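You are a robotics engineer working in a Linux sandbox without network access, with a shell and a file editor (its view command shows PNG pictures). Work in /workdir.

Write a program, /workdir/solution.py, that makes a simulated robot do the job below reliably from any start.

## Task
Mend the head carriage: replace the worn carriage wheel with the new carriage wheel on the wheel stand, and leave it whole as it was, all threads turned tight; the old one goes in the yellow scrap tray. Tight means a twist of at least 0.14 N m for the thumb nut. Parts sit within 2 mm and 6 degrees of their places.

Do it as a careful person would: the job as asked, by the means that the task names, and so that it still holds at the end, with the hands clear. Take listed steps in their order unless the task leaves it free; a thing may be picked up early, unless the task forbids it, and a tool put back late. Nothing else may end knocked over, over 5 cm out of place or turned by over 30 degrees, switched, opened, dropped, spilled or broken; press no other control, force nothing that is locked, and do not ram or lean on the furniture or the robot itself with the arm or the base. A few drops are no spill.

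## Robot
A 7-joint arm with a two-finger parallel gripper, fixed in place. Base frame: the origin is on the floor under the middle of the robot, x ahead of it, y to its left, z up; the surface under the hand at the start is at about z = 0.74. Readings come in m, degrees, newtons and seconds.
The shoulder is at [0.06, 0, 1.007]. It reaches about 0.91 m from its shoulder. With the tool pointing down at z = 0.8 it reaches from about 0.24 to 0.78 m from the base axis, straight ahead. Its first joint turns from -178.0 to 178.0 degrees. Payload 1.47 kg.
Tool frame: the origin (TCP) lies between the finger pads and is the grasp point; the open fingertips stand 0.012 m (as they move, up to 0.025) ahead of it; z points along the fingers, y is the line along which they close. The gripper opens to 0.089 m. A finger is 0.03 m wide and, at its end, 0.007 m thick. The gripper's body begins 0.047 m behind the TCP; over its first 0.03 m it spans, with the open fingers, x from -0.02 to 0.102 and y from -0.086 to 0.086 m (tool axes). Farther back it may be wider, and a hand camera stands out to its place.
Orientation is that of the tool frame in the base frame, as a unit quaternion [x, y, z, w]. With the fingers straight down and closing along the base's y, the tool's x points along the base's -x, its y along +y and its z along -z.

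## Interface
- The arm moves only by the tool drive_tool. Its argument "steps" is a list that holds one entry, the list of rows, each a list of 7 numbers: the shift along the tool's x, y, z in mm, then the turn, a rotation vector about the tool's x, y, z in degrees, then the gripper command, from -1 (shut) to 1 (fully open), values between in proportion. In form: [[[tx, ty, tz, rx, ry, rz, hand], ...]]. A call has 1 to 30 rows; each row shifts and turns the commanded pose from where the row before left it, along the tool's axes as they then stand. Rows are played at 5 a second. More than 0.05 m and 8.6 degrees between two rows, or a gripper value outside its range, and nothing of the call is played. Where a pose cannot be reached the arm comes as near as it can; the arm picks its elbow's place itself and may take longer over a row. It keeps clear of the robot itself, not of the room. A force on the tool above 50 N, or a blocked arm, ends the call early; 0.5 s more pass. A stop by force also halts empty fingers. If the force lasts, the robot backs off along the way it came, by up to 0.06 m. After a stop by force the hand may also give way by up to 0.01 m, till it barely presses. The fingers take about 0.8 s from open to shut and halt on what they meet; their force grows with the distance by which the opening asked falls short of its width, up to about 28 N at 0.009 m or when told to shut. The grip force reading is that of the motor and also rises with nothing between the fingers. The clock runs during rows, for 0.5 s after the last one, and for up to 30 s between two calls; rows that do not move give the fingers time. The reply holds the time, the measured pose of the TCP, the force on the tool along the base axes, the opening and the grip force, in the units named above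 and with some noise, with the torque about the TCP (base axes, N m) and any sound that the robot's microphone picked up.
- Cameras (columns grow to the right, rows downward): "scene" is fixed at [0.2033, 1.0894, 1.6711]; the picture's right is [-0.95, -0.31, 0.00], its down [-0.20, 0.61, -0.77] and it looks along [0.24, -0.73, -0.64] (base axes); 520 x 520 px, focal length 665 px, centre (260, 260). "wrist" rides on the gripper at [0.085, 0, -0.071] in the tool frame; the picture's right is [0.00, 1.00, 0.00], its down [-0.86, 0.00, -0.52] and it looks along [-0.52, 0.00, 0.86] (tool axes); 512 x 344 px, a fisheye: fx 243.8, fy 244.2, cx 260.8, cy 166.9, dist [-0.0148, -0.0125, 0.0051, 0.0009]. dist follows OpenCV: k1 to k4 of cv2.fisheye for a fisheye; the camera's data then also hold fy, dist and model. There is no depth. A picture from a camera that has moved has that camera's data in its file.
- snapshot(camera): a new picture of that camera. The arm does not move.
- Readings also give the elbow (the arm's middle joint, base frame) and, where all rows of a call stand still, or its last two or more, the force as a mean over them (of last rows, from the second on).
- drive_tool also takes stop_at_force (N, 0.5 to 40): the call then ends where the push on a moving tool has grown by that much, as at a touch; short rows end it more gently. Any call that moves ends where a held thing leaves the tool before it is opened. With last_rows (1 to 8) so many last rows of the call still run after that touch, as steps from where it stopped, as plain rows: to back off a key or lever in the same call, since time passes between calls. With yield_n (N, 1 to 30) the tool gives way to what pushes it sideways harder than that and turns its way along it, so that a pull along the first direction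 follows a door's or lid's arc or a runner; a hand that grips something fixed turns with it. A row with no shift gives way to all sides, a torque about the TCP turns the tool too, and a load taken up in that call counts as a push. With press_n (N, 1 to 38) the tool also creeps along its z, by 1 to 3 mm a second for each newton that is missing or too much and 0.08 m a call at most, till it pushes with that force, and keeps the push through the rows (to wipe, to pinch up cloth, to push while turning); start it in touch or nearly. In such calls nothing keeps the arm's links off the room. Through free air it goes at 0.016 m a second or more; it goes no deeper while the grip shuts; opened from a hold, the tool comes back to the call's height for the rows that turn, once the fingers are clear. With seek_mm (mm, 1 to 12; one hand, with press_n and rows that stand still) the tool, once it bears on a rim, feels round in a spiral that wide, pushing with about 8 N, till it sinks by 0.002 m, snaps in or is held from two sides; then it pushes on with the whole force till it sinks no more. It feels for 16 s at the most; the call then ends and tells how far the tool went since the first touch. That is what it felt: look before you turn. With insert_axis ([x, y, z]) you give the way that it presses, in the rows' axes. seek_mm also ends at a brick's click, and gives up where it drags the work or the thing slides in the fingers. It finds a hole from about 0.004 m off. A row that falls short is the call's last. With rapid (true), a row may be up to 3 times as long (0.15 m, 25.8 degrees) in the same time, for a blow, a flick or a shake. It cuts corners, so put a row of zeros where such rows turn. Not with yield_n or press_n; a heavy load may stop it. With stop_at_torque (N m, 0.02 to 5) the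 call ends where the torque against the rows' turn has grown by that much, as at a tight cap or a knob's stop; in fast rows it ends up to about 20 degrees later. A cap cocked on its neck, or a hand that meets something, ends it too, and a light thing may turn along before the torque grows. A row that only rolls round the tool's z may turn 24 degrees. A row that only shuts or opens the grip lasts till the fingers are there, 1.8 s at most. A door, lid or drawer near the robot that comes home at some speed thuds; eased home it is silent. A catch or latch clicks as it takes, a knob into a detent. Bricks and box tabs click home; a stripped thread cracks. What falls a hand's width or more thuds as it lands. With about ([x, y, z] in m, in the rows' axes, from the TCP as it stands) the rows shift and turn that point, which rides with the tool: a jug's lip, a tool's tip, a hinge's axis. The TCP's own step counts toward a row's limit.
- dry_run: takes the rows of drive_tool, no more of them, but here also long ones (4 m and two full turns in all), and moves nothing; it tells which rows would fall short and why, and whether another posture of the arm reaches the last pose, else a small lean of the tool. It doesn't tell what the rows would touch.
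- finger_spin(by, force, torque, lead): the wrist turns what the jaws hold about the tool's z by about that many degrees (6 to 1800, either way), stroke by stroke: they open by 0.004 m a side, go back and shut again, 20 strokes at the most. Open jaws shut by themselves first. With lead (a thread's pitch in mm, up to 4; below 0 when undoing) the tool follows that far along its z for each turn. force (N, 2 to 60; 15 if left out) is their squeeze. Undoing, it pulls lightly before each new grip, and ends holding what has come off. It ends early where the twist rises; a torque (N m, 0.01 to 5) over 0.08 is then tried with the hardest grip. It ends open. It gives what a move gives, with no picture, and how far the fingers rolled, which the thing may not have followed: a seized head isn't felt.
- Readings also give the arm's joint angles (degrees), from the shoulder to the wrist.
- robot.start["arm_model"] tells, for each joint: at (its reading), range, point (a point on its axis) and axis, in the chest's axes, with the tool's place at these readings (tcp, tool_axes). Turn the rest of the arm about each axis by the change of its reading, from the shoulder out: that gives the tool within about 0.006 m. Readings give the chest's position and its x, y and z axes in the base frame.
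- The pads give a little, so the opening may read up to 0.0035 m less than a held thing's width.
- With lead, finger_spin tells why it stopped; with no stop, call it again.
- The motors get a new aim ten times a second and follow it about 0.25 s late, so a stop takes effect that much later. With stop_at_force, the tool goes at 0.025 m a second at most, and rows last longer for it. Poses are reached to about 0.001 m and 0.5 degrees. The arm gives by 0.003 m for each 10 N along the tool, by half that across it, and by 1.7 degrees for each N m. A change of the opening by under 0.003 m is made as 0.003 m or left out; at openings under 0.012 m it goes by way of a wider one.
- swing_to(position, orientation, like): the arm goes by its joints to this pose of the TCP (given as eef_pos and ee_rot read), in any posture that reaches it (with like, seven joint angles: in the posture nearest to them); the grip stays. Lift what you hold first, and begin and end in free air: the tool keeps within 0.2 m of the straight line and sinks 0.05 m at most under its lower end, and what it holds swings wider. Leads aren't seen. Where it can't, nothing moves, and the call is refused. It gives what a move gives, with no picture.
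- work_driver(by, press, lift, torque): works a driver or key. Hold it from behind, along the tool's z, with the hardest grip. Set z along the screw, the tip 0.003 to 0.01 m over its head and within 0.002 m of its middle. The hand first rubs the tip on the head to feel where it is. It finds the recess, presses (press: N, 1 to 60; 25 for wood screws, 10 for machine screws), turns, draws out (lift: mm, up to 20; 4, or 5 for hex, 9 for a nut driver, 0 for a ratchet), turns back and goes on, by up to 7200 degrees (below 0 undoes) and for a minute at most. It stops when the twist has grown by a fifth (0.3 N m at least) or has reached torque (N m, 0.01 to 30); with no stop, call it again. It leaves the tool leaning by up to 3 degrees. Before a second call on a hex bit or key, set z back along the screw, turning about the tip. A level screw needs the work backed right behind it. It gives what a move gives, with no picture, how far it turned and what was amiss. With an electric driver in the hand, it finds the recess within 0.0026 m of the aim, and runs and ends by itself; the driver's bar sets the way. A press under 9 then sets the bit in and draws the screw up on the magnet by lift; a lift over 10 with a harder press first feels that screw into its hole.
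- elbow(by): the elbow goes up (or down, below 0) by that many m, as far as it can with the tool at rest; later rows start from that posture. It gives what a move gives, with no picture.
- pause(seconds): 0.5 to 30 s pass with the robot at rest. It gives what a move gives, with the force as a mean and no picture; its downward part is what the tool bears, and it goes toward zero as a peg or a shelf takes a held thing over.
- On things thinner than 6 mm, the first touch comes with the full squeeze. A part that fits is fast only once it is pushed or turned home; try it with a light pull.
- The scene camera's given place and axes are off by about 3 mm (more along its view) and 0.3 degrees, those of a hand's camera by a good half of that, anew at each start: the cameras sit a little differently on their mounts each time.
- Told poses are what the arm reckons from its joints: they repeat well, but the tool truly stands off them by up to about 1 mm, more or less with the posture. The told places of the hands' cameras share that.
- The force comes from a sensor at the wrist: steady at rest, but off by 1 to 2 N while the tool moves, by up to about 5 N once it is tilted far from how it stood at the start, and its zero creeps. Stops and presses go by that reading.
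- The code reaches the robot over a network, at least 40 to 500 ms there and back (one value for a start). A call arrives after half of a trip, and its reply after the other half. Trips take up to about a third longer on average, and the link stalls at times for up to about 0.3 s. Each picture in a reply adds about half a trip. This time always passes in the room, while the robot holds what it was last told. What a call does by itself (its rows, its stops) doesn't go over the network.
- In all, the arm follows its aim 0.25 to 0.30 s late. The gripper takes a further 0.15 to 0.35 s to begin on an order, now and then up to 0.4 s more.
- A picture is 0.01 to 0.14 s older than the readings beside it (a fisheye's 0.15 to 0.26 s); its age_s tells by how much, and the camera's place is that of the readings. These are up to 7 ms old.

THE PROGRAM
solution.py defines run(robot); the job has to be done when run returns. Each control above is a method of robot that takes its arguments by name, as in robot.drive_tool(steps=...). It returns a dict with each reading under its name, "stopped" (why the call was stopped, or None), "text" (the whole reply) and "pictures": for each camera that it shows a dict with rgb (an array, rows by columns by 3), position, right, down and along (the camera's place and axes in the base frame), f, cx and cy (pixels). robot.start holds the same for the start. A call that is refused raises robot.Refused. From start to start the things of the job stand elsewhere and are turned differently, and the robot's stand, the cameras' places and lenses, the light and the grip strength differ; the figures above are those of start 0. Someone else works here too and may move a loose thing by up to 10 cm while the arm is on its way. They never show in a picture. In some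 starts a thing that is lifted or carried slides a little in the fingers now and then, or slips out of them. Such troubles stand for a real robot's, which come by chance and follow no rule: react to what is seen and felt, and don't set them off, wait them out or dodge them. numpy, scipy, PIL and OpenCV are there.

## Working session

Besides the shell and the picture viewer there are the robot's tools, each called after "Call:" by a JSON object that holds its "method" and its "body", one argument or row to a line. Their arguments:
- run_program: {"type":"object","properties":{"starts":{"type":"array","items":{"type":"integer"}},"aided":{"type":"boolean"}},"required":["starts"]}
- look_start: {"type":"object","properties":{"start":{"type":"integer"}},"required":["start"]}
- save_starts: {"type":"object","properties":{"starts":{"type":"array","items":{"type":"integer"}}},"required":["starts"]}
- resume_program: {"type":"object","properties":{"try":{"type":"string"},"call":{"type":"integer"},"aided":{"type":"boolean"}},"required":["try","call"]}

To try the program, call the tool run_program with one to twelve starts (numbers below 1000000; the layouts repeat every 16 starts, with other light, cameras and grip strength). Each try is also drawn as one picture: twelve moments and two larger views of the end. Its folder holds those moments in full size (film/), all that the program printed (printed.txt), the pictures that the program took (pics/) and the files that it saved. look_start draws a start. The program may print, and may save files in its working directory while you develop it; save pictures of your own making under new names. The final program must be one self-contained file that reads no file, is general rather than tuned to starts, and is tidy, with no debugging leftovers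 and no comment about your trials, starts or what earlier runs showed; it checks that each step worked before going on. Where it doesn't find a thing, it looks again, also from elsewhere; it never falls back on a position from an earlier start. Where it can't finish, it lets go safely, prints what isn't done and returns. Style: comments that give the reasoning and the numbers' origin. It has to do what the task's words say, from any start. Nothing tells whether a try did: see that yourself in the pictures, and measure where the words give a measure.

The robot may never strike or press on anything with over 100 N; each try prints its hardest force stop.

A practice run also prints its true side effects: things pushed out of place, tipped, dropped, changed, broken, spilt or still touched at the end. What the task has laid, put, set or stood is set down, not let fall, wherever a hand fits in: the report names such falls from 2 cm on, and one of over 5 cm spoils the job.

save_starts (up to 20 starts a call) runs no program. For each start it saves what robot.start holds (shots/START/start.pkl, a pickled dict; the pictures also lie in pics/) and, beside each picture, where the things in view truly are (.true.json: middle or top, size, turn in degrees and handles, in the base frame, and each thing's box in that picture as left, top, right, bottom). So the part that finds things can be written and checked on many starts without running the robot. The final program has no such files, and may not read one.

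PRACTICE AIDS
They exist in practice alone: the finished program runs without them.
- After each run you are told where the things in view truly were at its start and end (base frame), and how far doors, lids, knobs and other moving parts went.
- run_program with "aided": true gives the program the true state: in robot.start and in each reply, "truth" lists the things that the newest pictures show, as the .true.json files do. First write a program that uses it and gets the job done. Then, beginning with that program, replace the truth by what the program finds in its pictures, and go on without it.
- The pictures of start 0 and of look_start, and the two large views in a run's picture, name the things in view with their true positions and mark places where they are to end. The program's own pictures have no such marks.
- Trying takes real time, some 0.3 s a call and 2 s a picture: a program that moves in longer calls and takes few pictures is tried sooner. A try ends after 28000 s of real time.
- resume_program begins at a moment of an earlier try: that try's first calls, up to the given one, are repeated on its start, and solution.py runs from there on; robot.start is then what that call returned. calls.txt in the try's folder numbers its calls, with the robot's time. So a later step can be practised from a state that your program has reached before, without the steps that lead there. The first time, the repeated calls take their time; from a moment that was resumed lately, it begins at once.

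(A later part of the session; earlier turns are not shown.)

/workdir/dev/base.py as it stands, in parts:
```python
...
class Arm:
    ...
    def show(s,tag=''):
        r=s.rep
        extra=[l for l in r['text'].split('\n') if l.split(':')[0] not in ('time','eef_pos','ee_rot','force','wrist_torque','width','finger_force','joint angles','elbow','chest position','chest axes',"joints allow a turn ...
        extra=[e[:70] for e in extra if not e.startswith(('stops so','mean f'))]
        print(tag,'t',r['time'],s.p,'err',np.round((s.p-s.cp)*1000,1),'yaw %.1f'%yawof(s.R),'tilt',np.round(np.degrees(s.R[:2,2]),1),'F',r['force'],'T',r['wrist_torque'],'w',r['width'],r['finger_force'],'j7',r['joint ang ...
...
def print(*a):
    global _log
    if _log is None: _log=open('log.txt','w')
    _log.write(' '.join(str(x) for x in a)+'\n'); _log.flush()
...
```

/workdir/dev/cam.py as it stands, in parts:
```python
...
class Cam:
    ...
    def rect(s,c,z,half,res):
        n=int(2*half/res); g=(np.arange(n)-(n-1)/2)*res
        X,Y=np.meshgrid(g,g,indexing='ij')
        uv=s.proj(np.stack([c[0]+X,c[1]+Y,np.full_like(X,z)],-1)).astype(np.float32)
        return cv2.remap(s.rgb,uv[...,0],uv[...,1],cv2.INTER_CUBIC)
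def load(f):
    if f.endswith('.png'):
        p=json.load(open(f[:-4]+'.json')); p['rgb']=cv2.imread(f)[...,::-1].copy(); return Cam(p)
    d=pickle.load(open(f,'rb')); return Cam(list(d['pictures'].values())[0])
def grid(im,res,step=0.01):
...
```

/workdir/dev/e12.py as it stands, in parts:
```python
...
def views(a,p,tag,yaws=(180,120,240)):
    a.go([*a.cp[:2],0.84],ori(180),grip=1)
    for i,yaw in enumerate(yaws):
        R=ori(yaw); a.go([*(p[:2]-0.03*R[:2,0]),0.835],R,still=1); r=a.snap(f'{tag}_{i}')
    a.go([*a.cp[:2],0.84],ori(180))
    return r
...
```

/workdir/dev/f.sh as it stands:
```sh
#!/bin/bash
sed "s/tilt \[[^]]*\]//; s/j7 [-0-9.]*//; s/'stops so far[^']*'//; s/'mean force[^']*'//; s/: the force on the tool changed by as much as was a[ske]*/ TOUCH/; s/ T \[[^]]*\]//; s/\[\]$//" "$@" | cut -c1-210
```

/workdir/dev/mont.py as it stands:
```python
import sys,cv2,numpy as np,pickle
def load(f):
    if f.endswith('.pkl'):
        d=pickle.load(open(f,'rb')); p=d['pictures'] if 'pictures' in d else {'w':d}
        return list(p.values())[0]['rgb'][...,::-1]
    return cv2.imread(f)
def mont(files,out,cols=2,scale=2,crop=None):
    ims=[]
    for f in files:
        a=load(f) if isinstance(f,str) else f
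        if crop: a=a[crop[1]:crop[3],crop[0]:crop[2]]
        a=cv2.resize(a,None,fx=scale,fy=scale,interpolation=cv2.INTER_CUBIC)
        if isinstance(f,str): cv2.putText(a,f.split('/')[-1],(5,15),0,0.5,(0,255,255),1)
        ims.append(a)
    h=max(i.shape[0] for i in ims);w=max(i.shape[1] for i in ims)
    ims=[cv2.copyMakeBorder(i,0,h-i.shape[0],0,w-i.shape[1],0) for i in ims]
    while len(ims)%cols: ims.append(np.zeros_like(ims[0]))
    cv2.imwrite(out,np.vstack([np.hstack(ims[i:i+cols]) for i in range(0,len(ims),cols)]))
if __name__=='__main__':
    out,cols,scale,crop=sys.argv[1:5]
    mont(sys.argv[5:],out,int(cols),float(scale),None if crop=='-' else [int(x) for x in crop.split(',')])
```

```bash
cd /workdir; dev/f.sh runs/016_start2/log.txt | grep -B3 -A2 "limit" | cut -c1-200; dev/f.sh runs/016_start2/log.txt | grep "^  \|^\[" | uniq | cut -c1-100 | awk 'NR%1==0' | head -50 | paste - - | cut -c1-170; python3 - <<'E'
import sys; sys.path.insert(0,'dev')
from cam import *
from mont import mont
c=load('runs/012_start5/p0_over.pkl'); d=pickle.load(open('runs/012_start5/bare0.pkl','rb'))
ims=[]
for f,z,cen in (('runs/012_start5/p1_look.pkl',0.7495,None),('runs/012_start5/p1_look.pkl',0.7675,None),('runs/012_start5/w1_look.pkl',0.762,(0.658,-0.082)),('runs/012_start5/bare0.pkl',0.744,(0.686,0.088))):
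    d=pickle.load(open(f,'rb'))
    if cen is None: cen=[t for t in d['truth'] if t['name']=='front plate'][0]['centre']
    half=0.075 if z==0.744 else 0.05
    im=grid(load(f).rect(cen,z,half,half/300),half/300); ims.append(im[...,::-1])
mont(ims,'tmp/r.png',2,1)
E
```

```text
go t 683.7 [0.6259 0.1578 0.8401] err [-0.5 -0.2  0.1] yaw -180.0  F [-0.3, -0.5, -0.6] w 0.0359 0.1  
go t 684.8 [0.621  0.1583 0.7873] err [0.1 0.3 0.6] yaw -179.9  F [0.3, 0.0, 0.1] w 0.0359 0.0  
go t 687.4 [0.6126 0.1582 0.7679] err [1.5 0.2 5.3] yaw -180.0  F [0.0, 0.3, 0.2] w 0.0355 0.1  ['stopped in row 9 TOUCH']
hand t 688.6 [0.6161 0.1579 0.773 ] err [ 3.5 -0.3  5.1] yaw 180.0  F [0.0, 1.3, 4.4] w 0.0 22.2  ['stopped in row 1: the force on the tool passed its limit at 50 N (the ']
go t 689.8 [0.6148 0.1576 0.7928] err [ -1.3  -0.3 -22.1] yaw 180.0  F [0.1, 0.2, -0.1] w 0.0 22.7  ['stopped in row 3: the held thing left the tool; the commanded pose is ']
go t 692.9 [0.5909 0.1586 0.7926] err [-0.5  0.6  0.1] yaw -180.0  F [-0.1, 1.3, 0.5] w 0.0 22.4  
      thumb nut [0.587, 0.049, 0.747] 44.0 0 [0.74, 0.754]	      thumb nut [0.612, 0.159, 0.781] 79.0 79 [0.763, 0.799]
[71.5, 54.8, -48.0, 140.8, 9.3, -47.6, 45.1] [0.1789, 0.2339, 1.1472]	      thumb nut [0.612, 0.159, 0.753] 79.0 79 [0.735, 0.772]
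      thumb nut [0.61, 0.155, 0.752] 90.0 90 [0.736, 0.769]	      thumb nut [0.605, 0.16, 0.786] 150.0 152 [0.772, 0.8]
[69.2, 54.7, -43.9, 140.3, 14.7, -50.6, 40.7] [0.1871, 0.231, 1.146]	      thumb nut [0.606, 0.159, 0.758] 150.0 152 [0.744, 0.772]
      thumb nut [0.599, 0.159, 0.747] 127.0 180 [0.74, 0.754]	      thumb nut [0.611, 0.159, 0.781] 98.0 100 [0.763, 0.799]
[62.9, 48.9, -37.0, 140.0, 17.5, -49.4, 30.8] [0.2011, 0.2071, 1.1679]	      thumb nut [0.612, 0.158, 0.754] 98.0 100 [0.736, 0.772]
      thumb nut [0.609, 0.163, 0.752] 90.0 90 [0.735, 0.769]	      thumb nut [0.606, 0.159, 0.785] 38.0 38 [0.77, 0.801]
[53.3, 38.1, -27.7, 139.6, 19.1, -39.9, 17.8] [0.21, 0.1599, 1.209]	      thumb nut [0.606, 0.159, 0.757] 38.0 38 [0.742, 0.773]
      thumb nut [0.6, 0.158, 0.747] 37.0 0 [0.74, 0.754]	      thumb nut [0.65, 0.048, 0.747] -15.0 0 [0.74, 0.754]
      worn carriage wheel [0.604, 0.157, 0.787] -90.0 0 [0.781, 0.792]	[42.1, 33.4, -29.6, 103.6, 21.1, 48.6, 2.4] [0.225, 0.1141, 1.2259]
      worn carriage wheel [0.604, 0.158, 0.745] -90.0 0 [0.74, 0.75]	      worn carriage wheel [0.6, 0.158, 0.745] -89.0 0 [0.74, 0.75]
[43.6, 44.5, -14.8, 137.4, 27.4, -57.7, 10.9] [0.244, 0.1571, 1.181]	      worn carriage wheel [0.601, 0.158, 0.745] -89.0 0 [0.74, 0.75]
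      worn carriage wheel [0.601, 0.144, 0.745] -88.0 0 [0.74, 0.75]	      front plate [0.752, -0.013, 0.769] -66.0 36 [0.727, 0.811]
```

View /workdir/tmp/r.png

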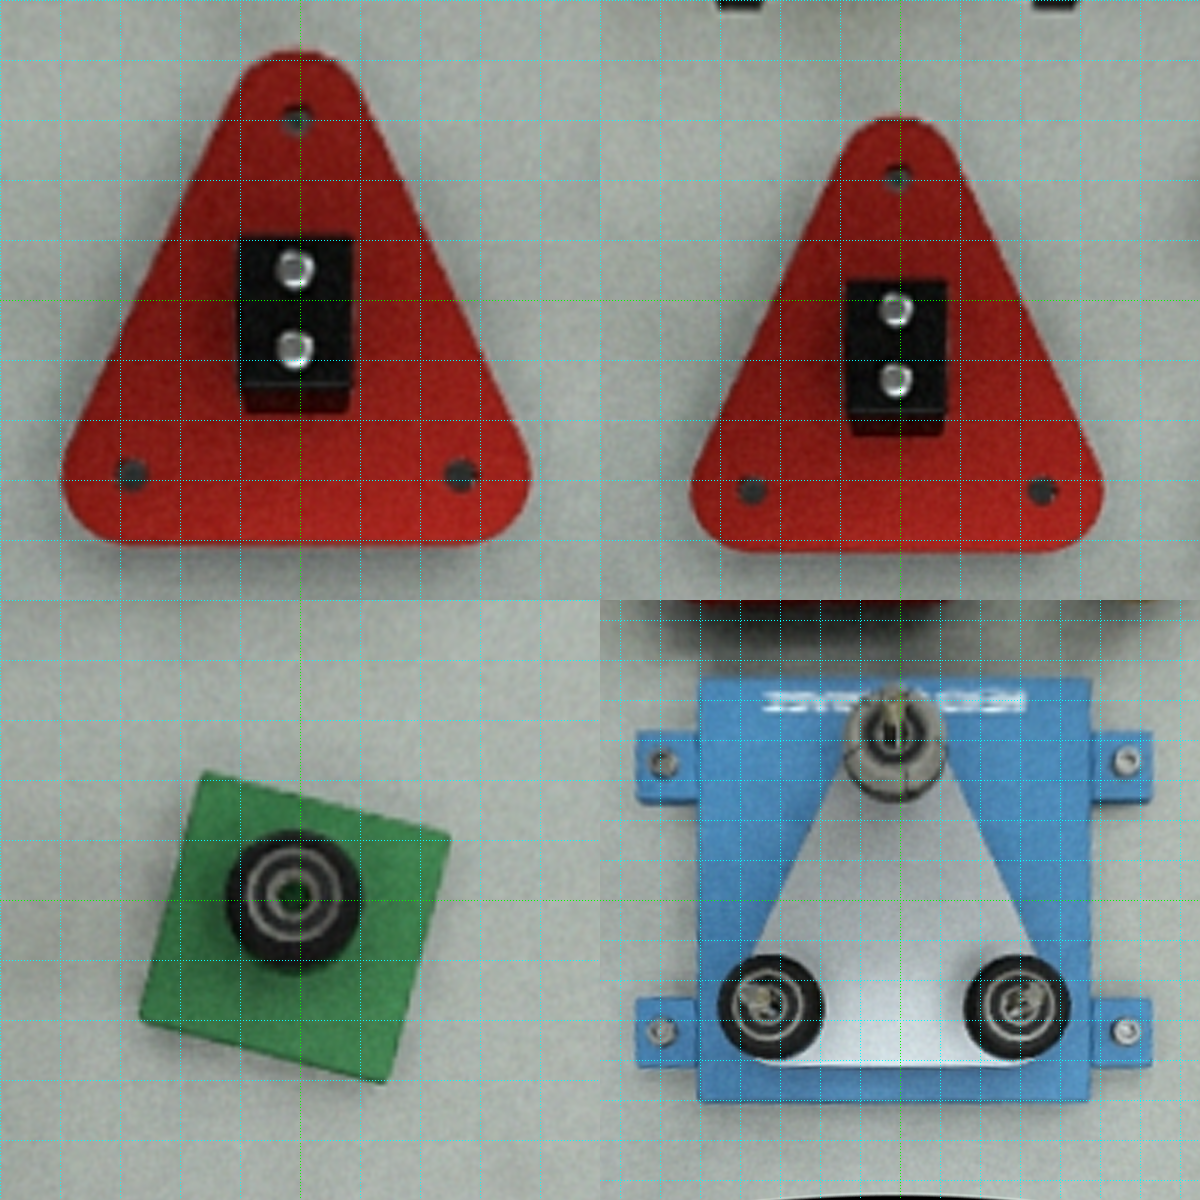

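```bash
mkdir -p /workdir/dev/src; cd /workdir; cat > dev/src/a_models.py <<'E'
"""Replace the worn wheel of the head carriage.

The three thumb nuts are unscrewed and the front plate is lifted off; the worn wheel goes into the
scrap tray and the new one onto its stud; plate and nuts go back and the nuts are tightened.
Everything is found with the wrist camera, and looked for again right before it is gripped.

Lengths are in metres and angles in degrees. The hand's attitude is (yaw, pitch, roll): at zero
the fingers point down and the camera is on the side away from the robot; positive pitch lowers
the camera. Sizes of the parts and the fingers were measured in rectified camera pictures.
"""
from dataclasses import dataclass

import cv2
import numpy as np
from scipy.optimize import least_squares, minimize
from scipy.spatial.transform import Rotation

UP = np.array([0.0, 0.0, 1.0])


class Mishap(Exception):
    """A step went wrong in a way that is worth another attempt."""


class GiveUp(Exception):
    """The job cannot be finished."""


# ---------------------------------------------------------------------------------- geometry

def rotation(yaw=0.0, pitch=0.0, roll=0.0):
    return Rotation.from_euler("ZYX", [yaw, pitch, roll], degrees=True).as_matrix()


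def angles_of(axes):
    return Rotation.from_matrix(axes).as_euler("ZYX", degrees=True)


def wrap(angle):
    return (angle + 180.0) % 360.0 - 180.0


def apart(a, b):
    """Horizontal distance."""
    return np.linalg.norm(np.asarray(a)[..., :2] - np.asarray(b)[..., :2], axis=-1)


def at_height(point, z):
    return np.array([point[0], point[1], z])


@dataclass
class Pose:
    position: np.ndarray
    axes: np.ndarray

    def apply(self, points):
        return np.asarray(points) @ self.axes.T + self.position

    @property
    def yaw(self):
        return np.degrees(np.arctan2(self.axes[1, 0], self.axes[0, 0]))

    @property
    def tilt(self):
        return np.degrees(np.arccos(np.clip(self.axes[2, 2], -1.0, 1.0)))


def prism(corners, radius, low, high):
    """Points about 2 mm apart on both rims of a prism whose outline rounds the given corners."""
    turn = np.linspace(0.0, 2 * np.pi, 24, endpoint=False)
    circle = radius * np.column_stack([np.cos(turn), np.sin(turn)])
    hull = cv2.convexHull(np.float32([corner + circle for corner in corners]).reshape(-1, 2))[:, 0]
    rim = np.vstack([np.linspace(a, b, 1 + int(apart(a, b) / 0.004), endpoint=False)
                     for a, b in zip(hull, np.roll(hull, -1, axis=0))])
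    return np.vstack([np.column_stack([rim, np.full(len(rim), z)]) for z in (low, high)])


def cylinder(radius, low, high):
    return prism([(0.0, 0.0)], radius, low, high)


def box(half_x, half_y, low, high):
    return prism([(x, y) for x in (-half_x, half_x) for y in (-half_y, half_y)], 1e-4, low, high)


# ------------------------------------------------------------------------------------- parts

MARK_STEP = 0.0004  # grid of the rectified pictures in which marks are matched: under one pixel


def ring_pattern(radii_mm, shades, centres=((0.0, 0.0),), half=None):
    """Picture of rings round the centres, with the given shade at each radius."""
    count = round((half or radii_mm[-1] / 1000) / MARK_STEP)
    steps = np.arange(-count, count + 1) * MARK_STEP
    grid = np.stack(np.meshgrid(steps, steps, indexing="ij"), axis=-1)
    radius = np.min([apart(grid, centre) for centre in centres], axis=0) * 1000
    return np.float32(np.interp(radius, radii_mm, shades))


@dataclass(eq=False)
class Kind:
    """A kind of part, in a frame whose origin is the grasp point and whose z is up in use."""
    colour: str
    solids: list                # convex solids as (points, 1 if they show the colour, else 0)
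    width: float = 0.0          # between the pads
    mark: np.ndarray = None     # pattern on the top face that pins down the position
    mark_z: float = 0.0

    def __post_init__(self):
        self.points = np.vstack([points for points, _ in self.solids])
        self.bottom = self.points[:, 2].min()
        self.radius = apart(self.points, (0.0, 0.0)).max()


# The studs in the frame of the front plate: the rear pair, then the one at the apex.
STUDS = np.array([[0.023, -0.028, 0.0], [0.023, 0.028, 0.0], [-0.038, 0.0, 0.0]])
BORE = cylinder(0.0026, 0.0, 0.0)

# The marks: the nut's dark bore, the bearing's two bright races, the two screws on the block.
NUT = Kind("gold", [(cylinder(0.0055, -0.0093, -0.0047), 1), (cylinder(0.0123, -0.0047, 0.0047), 1)],
           0.024, ring_pattern([1.2, 2.0, 3.2, 4.8], [0.3, 0, 1, 1]), 0.0047)
WHEEL = Kind("", [(cylinder(0.012, -0.005, 0.005), 1)], 0.024,
             ring_pattern([1.9, 3.4, 5.1, 6.1, 7.6, 9.0], [0.3, 1, 0, 0, 0.9, 0.4]), 0.005)
PLATE = Kind("red", [(STUDS - 0.0195 * UP, 1),
                     (prism(STUDS[:, :2], 0.012, -0.013, -0.010), 1),
                     (box(0.011, 0.009, -0.010, 0.007), 0)], 0.018,
             ring_pattern([2.0, 3.4], [1, 0], [(-0.006, 0.0), (0.006, 0.0)], 0.010)[:, 7:-7], 0.008)
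TRAY = Kind("yellow", [(prism([(x, y) for x in (-0.054, 0.054) for y in (-0.044, 0.044)],
                              0.006, 0.0, 0.025), 1)])
STAND = Kind("green", [(box(0.025, 0.025, 0.0, 0.004), 1), (cylinder(0.012, 0.012, 0.022), 0)])

# Heights over the table of the parts' grasp points when they are in place, and of the studs' tips.
NUT_SEAT, WHEEL_SEAT, PLATE_SEAT, STUD_TIP = 0.0428, 0.019, 0.0435, 0.039
WHEEL_ON_STAND, TRAY_FLOOR = 0.017, 0.004
THREAD_LENGTH = 0.005  # by which a nut rises before it comes off: a good six turns of 0.8 mm


E
cat > dev/src/b_vision.py <<'E'
# ------------------------------------------------------------------------------------ vision

# Hue range (degrees) and least saturation of each colour, once the table is made neutral grey.
# Brass has a hue of 39 and the tray of 48; saturations are half of what the surfaces show.
COLOURS = {"gold": (24, 43.5, 0.37), "yellow": (44, 62, 0.4), "red": (-15, 15, 0.5),
           "green": (110, 160, 0.28)}


class View:
    """A picture of the wrist camera together with the camera's model."""

    def __init__(self, picture, white, mount, fingers_open):
        self.raw = picture["rgb"]
        self.rgb = np.float32(self.raw / white)
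        self.grey = self.rgb.mean(axis=2)
        self.focal = np.array([picture["f"], picture["fy"]])
        self.centre = np.array([picture["cx"], picture["cy"]])
        self.distortion = np.asarray(picture["dist"])
        u, _, vt = np.linalg.svd(np.column_stack([picture[k] for k in ("right", "down", "along")]))
        self.told = Pose(np.asarray(picture["position"], float), u @ vt)
        self.remount(mount)
        self.maps = {}
        # The fingers fill the picture from row 192 down, but for the gap between open ones;
        # the lens leaves the corners black.
        rows, columns = np.indices(self.grey.shape) - self.centre[::-1, None, None]
        gap = fingers_open & (abs(columns) < 70) & (rows < 120)
        self.seen = np.float32(((rows < 25) | gap) & (np.hypot(rows, columns) < 245))

    def remount(self, mount):
        """Correct the told camera pose by a shift and a rotation vector in the camera's frame."""
        self.pose = Pose(self.told.apply(mount[:3]),
                         self.told.axes @ Rotation.from_rotvec(mount[3:]).as_matrix())

    def project(self, points):
        local = (np.asarray(points) - self.pose.position) @ self.pose.axes
        radius = np.hypot(local[..., 0], local[..., 1]) + 1e-12
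        angle = np.arctan2(radius, local[..., 2])
        bent = angle * np.polyval([*self.distortion[::-1], 1.0], angle * angle)
        return local[..., :2] * (bent / radius)[..., None] * self.focal + self.centre

    def sample(self, image, points):
        pixels = np.float32(self.project(points))
        return cv2.remap(image, pixels[..., 0], pixels[..., 1], cv2.INTER_LINEAR)

    def evidence(self, colour):
        """Per pixel: 1 where the colour shows, -1 where another does, 0 where there is no telling."""
        if colour not in self.maps:
            hue, saturation, value = cv2.split(
                cv2.cvtColor(cv2.GaussianBlur(self.rgb, (0, 0), 0.8), cv2.COLOR_RGB2HSV))
            low, high, least = COLOURS[colour]
            shows = ((hue - low) % 360 < high - low) & (saturation > least) & (value > 0.15)
            result = np.float32(np.where(shows, 1, -1))
            if colour == "gold":
                # Glare clips the red channel first, which turns brass yellow and then white.
                glare = self.raw[..., 0] > 245
                result[glare] = saturation[glare] > 0.2
                surround = cv2.morphologyEx(value, cv2.MORPH_CLOSE, np.ones((13, 13), np.uint8))
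                result[value < 0.55 * surround] = -1  # the bore
            elif colour == "red":
                result[self.evidence("gold") > 0] = 0  # nuts may hide the plate's corners
            self.maps[colour] = result * self.seen
        return self.maps[colour]

    def overlap(self, kind, pose):
        """Evidence summed over the pixels that the part would colour, and their number."""
        solids = list(kind.solids)
        if kind is NUT:
            facing = (self.pose.position - pose.position) @ pose.axes[:, 2] > 0
            solids.append((BORE + UP * (NUT.mark_z if facing else NUT.bottom), 0))
        outlines = [self.project(pose.apply(points)) for points, _ in solids]
        size = np.array(self.grey.shape[::-1])
        low = np.clip(np.min([o.min(axis=0) for o in outlines], axis=0), 0, size - 1).astype(int)
        high = np.clip(np.max([o.max(axis=0) for o in outlines], axis=0) + 2, low + 1, size).astype(int)
        # Drawn at three times the resolution, so that the sum changes smoothly with the pose.
        canvas = np.zeros(3 * (high - low)[::-1], np.uint8)
        for outline, (_, shows) in zip(outlines, solids):
            corners = np.int32(((outline - low) * 3 + 1) * 16)
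            cv2.fillConvexPoly(canvas, cv2.convexHull(corners), 255 * shows, shift=4)
        cover = cv2.resize(canvas, tuple(high - low), interpolation=cv2.INTER_AREA) / np.float32(255)
        found = self.evidence(kind.colour)[low[1]:high[1], low[0]:high[0]]
        return float((cover * found).sum()), float((cover * abs(found)).sum())

    def mark_scores(self, kind, pose, reach):
        """Correlation with the part's mark for level shifts of up to `reach`; also the shifted places."""
        margin = np.array(kind.mark.shape) // 2
        grid = level_grid(pose.position, round(reach / MARK_STEP) + margin, MARK_STEP, pose.yaw)
        patch = self.sample(self.grey, grid + kind.mark_z * UP)
        # A faint checker keeps blank patches from correlating by chance.
        patch += 0.015 * (np.indices(patch.shape).sum(axis=0) % 2 * 2 - 1)
        return (cv2.matchTemplate(patch, kind.mark, cv2.TM_CCOEFF_NORMED),
                grid[margin[0]:-margin[0], margin[1]:-margin[1]])

    def find_mark(self, kind, pose, reach):
        """Where the level part lies, near the given pose and at its height; None if it does not."""
        scores, places = self.mark_scores(kind, pose, reach)
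        if scores.max() < MARK_MATCH:
            return None
        peak = places[np.unravel_index(scores.argmax(), scores.shape)]
        weights = np.maximum(scores - 0.85 * scores.max(), 0) * (apart(places, peak) < 0.002)
        return np.tensordot(weights, places, 2) / weights.sum()

    def tyre_shade(self, position):
        """Brightness of a level wheel's tyre: about 0.2 of the table's if sound, 0.6 if worn grey."""
        return float(np.median(self.sample(self.grey, [position + cylinder(0.010, 0.004, 0.004)])))


MARK_MATCH = 0.5  # least correlation of a true mark


def level_grid(centre, counts, step, yaw=0.0):
    """Points of a horizontal grid that reaches `counts` steps to either side of the centre."""
    x, y = np.meshgrid(*(np.arange(-n, n + 1) * step for n in counts), indexing="ij")
    return Pose(centre, rotation(yaw)).apply(np.stack([x, y, np.zeros_like(x)], axis=-1))


def peaks(scores, places, least, spacing):
    """Places of the separate maxima over `least`, best first."""
    scores, found = scores.copy(), []
    while scores.max() > least and len(found) < 8:
        found.append(places[np.unravel_index(scores.argmax(), scores.shape)])
        scores[apart(places, found[-1]) < spacing] = least
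    return found


def candidates(view, kind, centre, reach):
    """Places round `centre`, and at its height, at which the picture may show such a part."""
    if kind is WHEEL:
        return peaks(*view.mark_scores(kind, Pose(centre, np.eye(3)), reach), MARK_MATCH, 0.02)
    step = 0.002
    places = level_grid(centre, [round(reach / step)] * 2, step)
    shows = np.maximum(view.sample(view.evidence(kind.colour), places), 0)
    # A blob of the part's size: more of the colour within than round about.
    inner, outer = (cv2.GaussianBlur(shows, (0, 0), k * kind.radius / step) for k in (0.4, 1.2))
    return peaks(inner - outer, places, 0.2, 1.6 * kind.radius)


def fit_outline(views, kind, start, table, free, rounds=2):
    """Pose whose outline best covers the part's colour, and how well it does (1 at best).

    `free` indexes what may change among x, y, z and the turns about these axes.
    """
    def varied(base, values):
        change = np.zeros(6)
        change[free] = values
        turn = Rotation.from_rotvec(change[3:] / kind.radius).as_matrix()
        return Pose(base.position + change[:3], turn @ base.axes)

    def cost(pose):
        sunk = max(table - 0.001 - pose.apply(kind.points)[:, 2].min(), 0.0)
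        return 30 * sunk - sum(view.overlap(kind, pose)[0] for view in views) / area

    pose = start
    area = sum(view.overlap(kind, start)[1] for view in views) + 1.0
    for size in 0.3 * kind.radius * 0.4 ** np.arange(rounds):
        simplex = np.vstack([np.zeros(len(free)), size * np.eye(len(free))])
        result = minimize(lambda values: cost(varied(pose, values)), simplex[0], method="Nelder-Mead",
                          options={"initial_simplex": simplex, "xatol": size / 25, "fatol": 1.0})
        pose = varied(pose, result.x)
    found, expected = np.sum([view.overlap(kind, pose) for view in views], axis=0)
    return pose, found, found / max(expected, 0.5 * area)


def fit_part(views, kind, place, table):
    """Pose of the part that lies near `place`, from several views; None if there is none."""
    if kind is WHEEL:
        return fit_wheel(views, place, table)
    # Where the views agree on the colour gives a first position, whatever the part lies on.
    step = kind.radius / 5
    cloud = np.stack([level_grid(at_height(place, table + z), (15, 15), step)
                      for z in np.arange(0.005, 0.055, 0.005)])
    agreed = np.sum([[cv2.GaussianBlur(view.sample(view.evidence(kind.colour), layer), (0, 0), 3)
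                      for layer in cloud] for view in views], axis=0)
    middle = cloud[np.unravel_index(agreed.argmax(), agreed.shape)]
    if kind is NUT:
        free = [0, 1, 2, 3, 4, 5]
        starts = [Pose(middle, rotation(yaw, pitch))
                  for yaw, pitch in [(0, 0), (0, 180)] + [(yaw, 75) for yaw in range(0, 360, 60)]]
    else:
        free = [0, 1, 2, 3, 4, 5] if kind is PLATE else [0, 1, 5]
        middle = middle + 0.01 * UP if kind is PLATE else at_height(middle, table)
        starts = sorted((Pose(middle, rotation(yaw)) for yaw in range(-180, 180, 30)),
                        key=lambda pose: -sum(view.overlap(kind, pose)[0] for view in views))[:5]
    rough = sorted((fit_outline(views, kind, start, table, free, 1) for start in starts),
                   key=lambda fit: -fit[1])
    pose, _, quality = max((fit_outline(views, kind, fit[0], table, free, 3) for fit in rough[:3]),
                           key=lambda fit: fit[1])
    fit_part.quality = quality
    return pose if quality > 0.7 else None


def fit_wheel(views, place, table):
    """A wheel always falls flat (its tread is a narrow ridge): find where its rings coincide."""
    best, position = MARK_MATCH, None
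    for z in table + np.arange(0.003, 0.046, 0.001):
        matches = [view.mark_scores(WHEEL, Pose(at_height(place, z), np.eye(3)), 0.025) for view in views]
        scores = np.mean([scores for scores, _ in matches], axis=0)
        if scores.max() > best:
            best, position = scores.max(), matches[0][1][np.unravel_index(scores.argmax(), scores.shape)]
    fit_part.quality = best
    return None if position is None else Pose(position, np.eye(3))


def fit_mount(views, carriage):
    """Error of the camera's mounting and the carriage's pose, from the nuts' bores in several views.

    Turning the hand moves the camera's error round with it, which tells it from the carriage's.
    `carriage` is the rough pose of the studs at the height of the nuts.
    """
    sightings = []
    for view in views:
        for stud in STUDS:
            found = view.find_mark(NUT, Pose(carriage.apply(stud), np.eye(3)), 0.006)
            if found is not None:
                sightings.append((view, stud, view.project(found + NUT.mark_z * UP)))

    def moved(values):
        return Pose(carriage.position + [*values[6:8], 0.0], rotation(carriage.yaw + values[8]))

    def misfit(values):
        for view in views:
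            view.remount(values[:6])
        pixels = [view.project(moved(values).apply(stud + NUT.mark_z * UP)) - pixel
                  for view, stud, pixel in sightings]
        # Scaled by what is to be expected: half a pixel, and the mount's stated 2 mm and 0.2 degrees.
        return np.concatenate([np.ravel(pixels) / 0.5, values[:3] / 0.002, values[3:6] / np.radians(0.2)])

    if len(sightings) < 2 * len(views):
        return None
    result = least_squares(misfit, np.zeros(9), loss="soft_l1", x_scale=[0.002] * 8 + [1.0])
    fit_mount.res = (len(sightings), np.sqrt(np.mean(result.fun[:-6]**2))/2)
    return (result.x[:6], moved(result.x)) if np.median(abs(result.fun)) < 2 else None


E
cat > dev/t.py <<'E'
import sys,pickle,glob,os,time,numpy as np,cv2
np.set_printoptions(precision=2,suppress=True,linewidth=170)
exec(open('dev/src/a_models.py').read()+open('dev/src/b_vision.py').read())
def white_of(f):
    d=pickle.load(open(f,'rb')); return np.median(d['pictures']['wrist']['rgb'][40:190,100:400].reshape(-1,3),0)
def V(f,white,mount=np.zeros(6)):
    d=pickle.load(open(f,'rb')); v=View(d['pictures']['wrist'],white,mount,d['state']['width']>0.08); v.truth=d.get('truth'); v.state=d['state']; return v
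def tr(v,name): return [t for t in v.truth if t['name']==name]
T=0.74
E
cat > dev/t1.py <<'E'
exec(open('dev/t.py').read())
mounts={}
for s in (2,3,4,5,6,7,8,9,11,13,14,15):
    d=f'runs/008_start{s}/'; w=white_of(d+'o0.pkl'); o=V(d+'o0.pkl',w); vs=[V(d+f'c{i}.pkl',w) for i in range(3)]
    c=np.array(tr(o,'front plate')[0]['centre']); c[0]=np.floor(c[0]*100)/100+0.0056+0.0075
    t0=time.time()
    cand={k:candidates(o,K,np.array([0.6,0.05,T+z]),0.45) for k,K,z in(('p',PLATE,0.03),('t',TRAY,0.012),('s',STAND,0.004),('n',NUT,0.04))}
    p=fit_part(vs,PLATE,cand['p'][0],T); q=fit_part.quality
    m,car=fit_mount(vs,Pose(at_height(p.position,T+NUT_SEAT),rotation(p.yaw)))
    mounts[s]=m
    print(s,[len(x) for x in cand.values()],'plate',(p.position-[*c[:2],T+PLATE_SEAT])*1000,angles_of(p.axes),'q%.2f'%q,'| mount',m[:3]*1000,np.degrees(m[3:]),'car',(car.position-c)[:2]*1000,'%.2f'%car.yaw,np.array(fit_mount.res),'t%.1f'%(time.time()-t0))
    o.remount(m); w0=V(d+'w0.pkl',w,m); t0v=V(d+'t0.pkl',w,m)
    st=np.array(tr(o,'wheel stand')[0]['centre']); ty=tr(o,'scrap tray')[0]
    a=fit_part([o],TRAY,cand['t'][0],T); qa=fit_part.quality; b=fit_part([t0v],TRAY,cand['t'][0],T); qb=fit_part.quality
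    out=[]
    for x in cand['s']: fit_part([o],STAND,x,T); out.append((round(apart(x,st)*1000),round(fit_part.quality,2)))
    wc=candidates(w0,WHEEL,at_height(st,T+WHEEL_ON_STAND),0.15)
    print('     tray',(a.position-ty['centre'])[:2]*1000,'%.0f q%.2f'%(a.yaw,qa),(b.position-ty['centre'])[:2]*1000,'%.0f q%.2f'%(b.yaw,qb),ty['yaw'],'stand',out,'wheel',[(x-st)[:2]*1000 for x in wc][:3],len(wc),'%.2f'%w0.mark_scores(WHEEL,Pose(wc[0],np.eye(3)),0.002)[0].max())
pickle.dump(mounts,open('tmp/mounts.pkl','wb'))
E
python3 dev/t1.py
```

```text
Traceback (most recent call last):
  File "/workdir/dev/t1.py", line 9, in <module>
    m,car=fit_mount(vs,Pose(at_height(p.position,T+NUT_SEAT),rotation(p.yaw)))
                                      ^^^^^^^^^^
AttributeError: 'NoneType' object has no attribute 'position'
```

```bash
cd /workdir && ls -la dev dev/src && cat dev/src/a_models.py
```

```text
dev:
total 100
drwxr-xr-x 3 agent agent 4096 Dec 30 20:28 .
drwxr-xr-x 8 agent agent 4096 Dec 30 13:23 ..
-rw-r--r-- 1 agent agent 4277 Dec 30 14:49 base.py
-rw-r--r-- 1 agent agent 1941 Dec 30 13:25 cam.py
-rw-r--r-- 1 agent agent  953 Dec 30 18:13 crops.py
-rw-r--r-- 1 agent agent 1223 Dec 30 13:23 e1.py
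-rw-r--r-- 1 agent agent 6454 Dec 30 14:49 e10.py
-rw-r--r-- 1 agent agent  566 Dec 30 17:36 e11.py
-rw-r--r-- 1 agent agent 2485 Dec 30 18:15 e12.py
-rw-r--r-- 1 agent agent 1243 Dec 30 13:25 e2.py
-rw-r--r-- 1 agent agent  686 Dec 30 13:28 e3.py
-rw-r--r-- 1 agent agent  473 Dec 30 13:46 e4.py
-rw-r--r-- 1 agent agent  905 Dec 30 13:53 e5.py
-rw-r--r-- 1 agent agent 1164 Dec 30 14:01 e6.py
-rw-r--r-- 1 agent agent  942 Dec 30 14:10 e7.py
-rw-r--r-- 1 agent agent 1230 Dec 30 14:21 e8.py
-rw-r--r-- 1 agent agent 1646 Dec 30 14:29 e9.py
-rwxr-xr-x 1 agent agent  219 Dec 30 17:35 f.sh
-rw-r--r-- 1 agent agent 1064 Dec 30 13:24 mont.py
drwxr-xr-x 2 agent agent 4096 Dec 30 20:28 src
-rw-r--r-- 1 agent agent  573 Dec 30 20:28 t.py
-rw-r--r-- 1 agent agent 1630 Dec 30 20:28 t1.py
-rw-r--r-- 1 agent agent  759 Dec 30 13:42 zoom.py

dev/src:
total 32
drwxr-xr-x 2 agent agent  4096 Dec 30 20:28 .
drwxr-xr-x 3 agent agent  4096 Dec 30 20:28 ..
-rw-r--r-- 1 agent agent  5528 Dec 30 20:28 a_models.py
-rw-r--r-- 1 agent agent 12434 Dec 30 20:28 b_vision.py
"""Replace the worn wheel of the head carriage.

The three thumb nuts are unscrewed and the front plate is lifted off; the worn wheel goes into the
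scrap tray and the new one onto its stud; plate and nuts go back and the nuts are tightened.
Everything is found with the wrist camera, and looked for again right before it is gripped.

Lengths are in metres and angles in degrees. The hand's attitude is (yaw, pitch, roll): at zero
the fingers point down and the camera is on the side away from the robot; positive pitch lowers
the camera. Sizes of the parts and the fingers were measured in rectified camera pictures.
"""
from dataclasses import dataclass

import cv2
import numpy as np
from scipy.optimize import least_squares, minimize
from scipy.spatial.transform import Rotation

UP = np.array([0.0, 0.0, 1.0])


class Mishap(Exception):
    """A step went wrong in a way that is worth another attempt."""


class GiveUp(Exception):
    """The job cannot be finished."""


# ---------------------------------------------------------------------------------- geometry

def rotation(yaw=0.0, pitch=0.0, roll=0.0):
    return Rotation.from_euler("ZYX", [yaw, pitch, roll], degrees=True).as_matrix()


def angles_of(axes):
    return Rotation.from_matrix(axes).as_euler("ZYX", degrees=True)


def wrap(angle):
    return (angle + 180.0) % 360.0 - 180.0


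def apart(a, b):
    """Horizontal distance."""
    return np.linalg.norm(np.asarray(a)[..., :2] - np.asarray(b)[..., :2], axis=-1)


def at_height(point, z):
    return np.array([point[0], point[1], z])


@dataclass
class Pose:
    position: np.ndarray
    axes: np.ndarray

    def apply(self, points):
        return np.asarray(points) @ self.axes.T + self.position

    @property
    def yaw(self):
        return np.degrees(np.arctan2(self.axes[1, 0], self.axes[0, 0]))

    @property
    def tilt(self):
        return np.degrees(np.arccos(np.clip(self.axes[2, 2], -1.0, 1.0)))


def prism(corners, radius, low, high):
    """Points about 2 mm apart on both rims of a prism whose outline rounds the given corners."""
    turn = np.linspace(0.0, 2 * np.pi, 24, endpoint=False)
    circle = radius * np.column_stack([np.cos(turn), np.sin(turn)])
    hull = cv2.convexHull(np.float32([corner + circle for corner in corners]).reshape(-1, 2))[:, 0]
    rim = np.vstack([np.linspace(a, b, 1 + int(apart(a, b) / 0.004), endpoint=False)
                     for a, b in zip(hull, np.roll(hull, -1, axis=0))])
    return np.vstack([np.column_stack([rim, np.full(len(rim), z)]) for z in (low, high)])


def cylinder(radius, low, high):
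    return prism([(0.0, 0.0)], radius, low, high)


def box(half_x, half_y, low, high):
    return prism([(x, y) for x in (-half_x, half_x) for y in (-half_y, half_y)], 1e-4, low, high)


# ------------------------------------------------------------------------------------- parts

MARK_STEP = 0.0004  # grid of the rectified pictures in which marks are matched: under one pixel


def ring_pattern(radii_mm, shades, centres=((0.0, 0.0),), half=None):
    """Picture of rings round the centres, with the given shade at each radius."""
    count = round((half or radii_mm[-1] / 1000) / MARK_STEP)
    steps = np.arange(-count, count + 1) * MARK_STEP
    grid = np.stack(np.meshgrid(steps, steps, indexing="ij"), axis=-1)
    radius = np.min([apart(grid, centre) for centre in centres], axis=0) * 1000
    return np.float32(np.interp(radius, radii_mm, shades))


@dataclass(eq=False)
class Kind:
    """A kind of part, in a frame whose origin is the grasp point and whose z is up in use."""
    colour: str
    solids: list                # convex solids as (points, 1 if they show the colour, else 0)
    width: float = 0.0          # between the pads
    mark: np.ndarray = None     # pattern on the top face that pins down the position
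    mark_z: float = 0.0

    def __post_init__(self):
        self.points = np.vstack([points for points, _ in self.solids])
        self.bottom = self.points[:, 2].min()
        self.radius = apart(self.points, (0.0, 0.0)).max()


# The studs in the frame of the front plate: the rear pair, then the one at the apex.
STUDS = np.array([[0.023, -0.028, 0.0], [0.023, 0.028, 0.0], [-0.038, 0.0, 0.0]])
BORE = cylinder(0.0026, 0.0, 0.0)

# The marks: the nut's dark bore, the bearing's two bright races, the two screws on the block.
NUT = Kind("gold", [(cylinder(0.0055, -0.0093, -0.0047), 1), (cylinder(0.0123, -0.0047, 0.0047), 1)],
           0.024, ring_pattern([1.2, 2.0, 3.2, 4.8], [0.3, 0, 1, 1]), 0.0047)
WHEEL = Kind("", [(cylinder(0.012, -0.005, 0.005), 1)], 0.024,
             ring_pattern([1.9, 3.4, 5.1, 6.1, 7.6, 9.0], [0.3, 1, 0, 0, 0.9, 0.4]), 0.005)
PLATE = Kind("red", [(STUDS - 0.0195 * UP, 1),
                     (prism(STUDS[:, :2], 0.012, -0.013, -0.010), 1),
                     (box(0.011, 0.009, -0.010, 0.007), 0)], 0.018,
             ring_pattern([2.0, 3.4], [1, 0], [(-0.006, 0.0), (0.006, 0.0)], 0.010)[:, 7:-7], 0.008)
TRAY = Kind("yellow", [(prism([(x, y) for x in (-0.054, 0.054) for y in (-0.044, 0.044)],
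                              0.006, 0.0, 0.025), 1)])
STAND = Kind("green", [(box(0.025, 0.025, 0.0, 0.004), 1), (cylinder(0.012, 0.012, 0.022), 0)])

# Heights over the table of the parts' grasp points when they are in place, and of the studs' tips.
NUT_SEAT, WHEEL_SEAT, PLATE_SEAT, STUD_TIP = 0.0428, 0.019, 0.0435, 0.039
WHEEL_ON_STAND, TRAY_FLOOR = 0.017, 0.004
THREAD_LENGTH = 0.005  # by which a nut rises before it comes off: a good six turns of 0.8 mm
```

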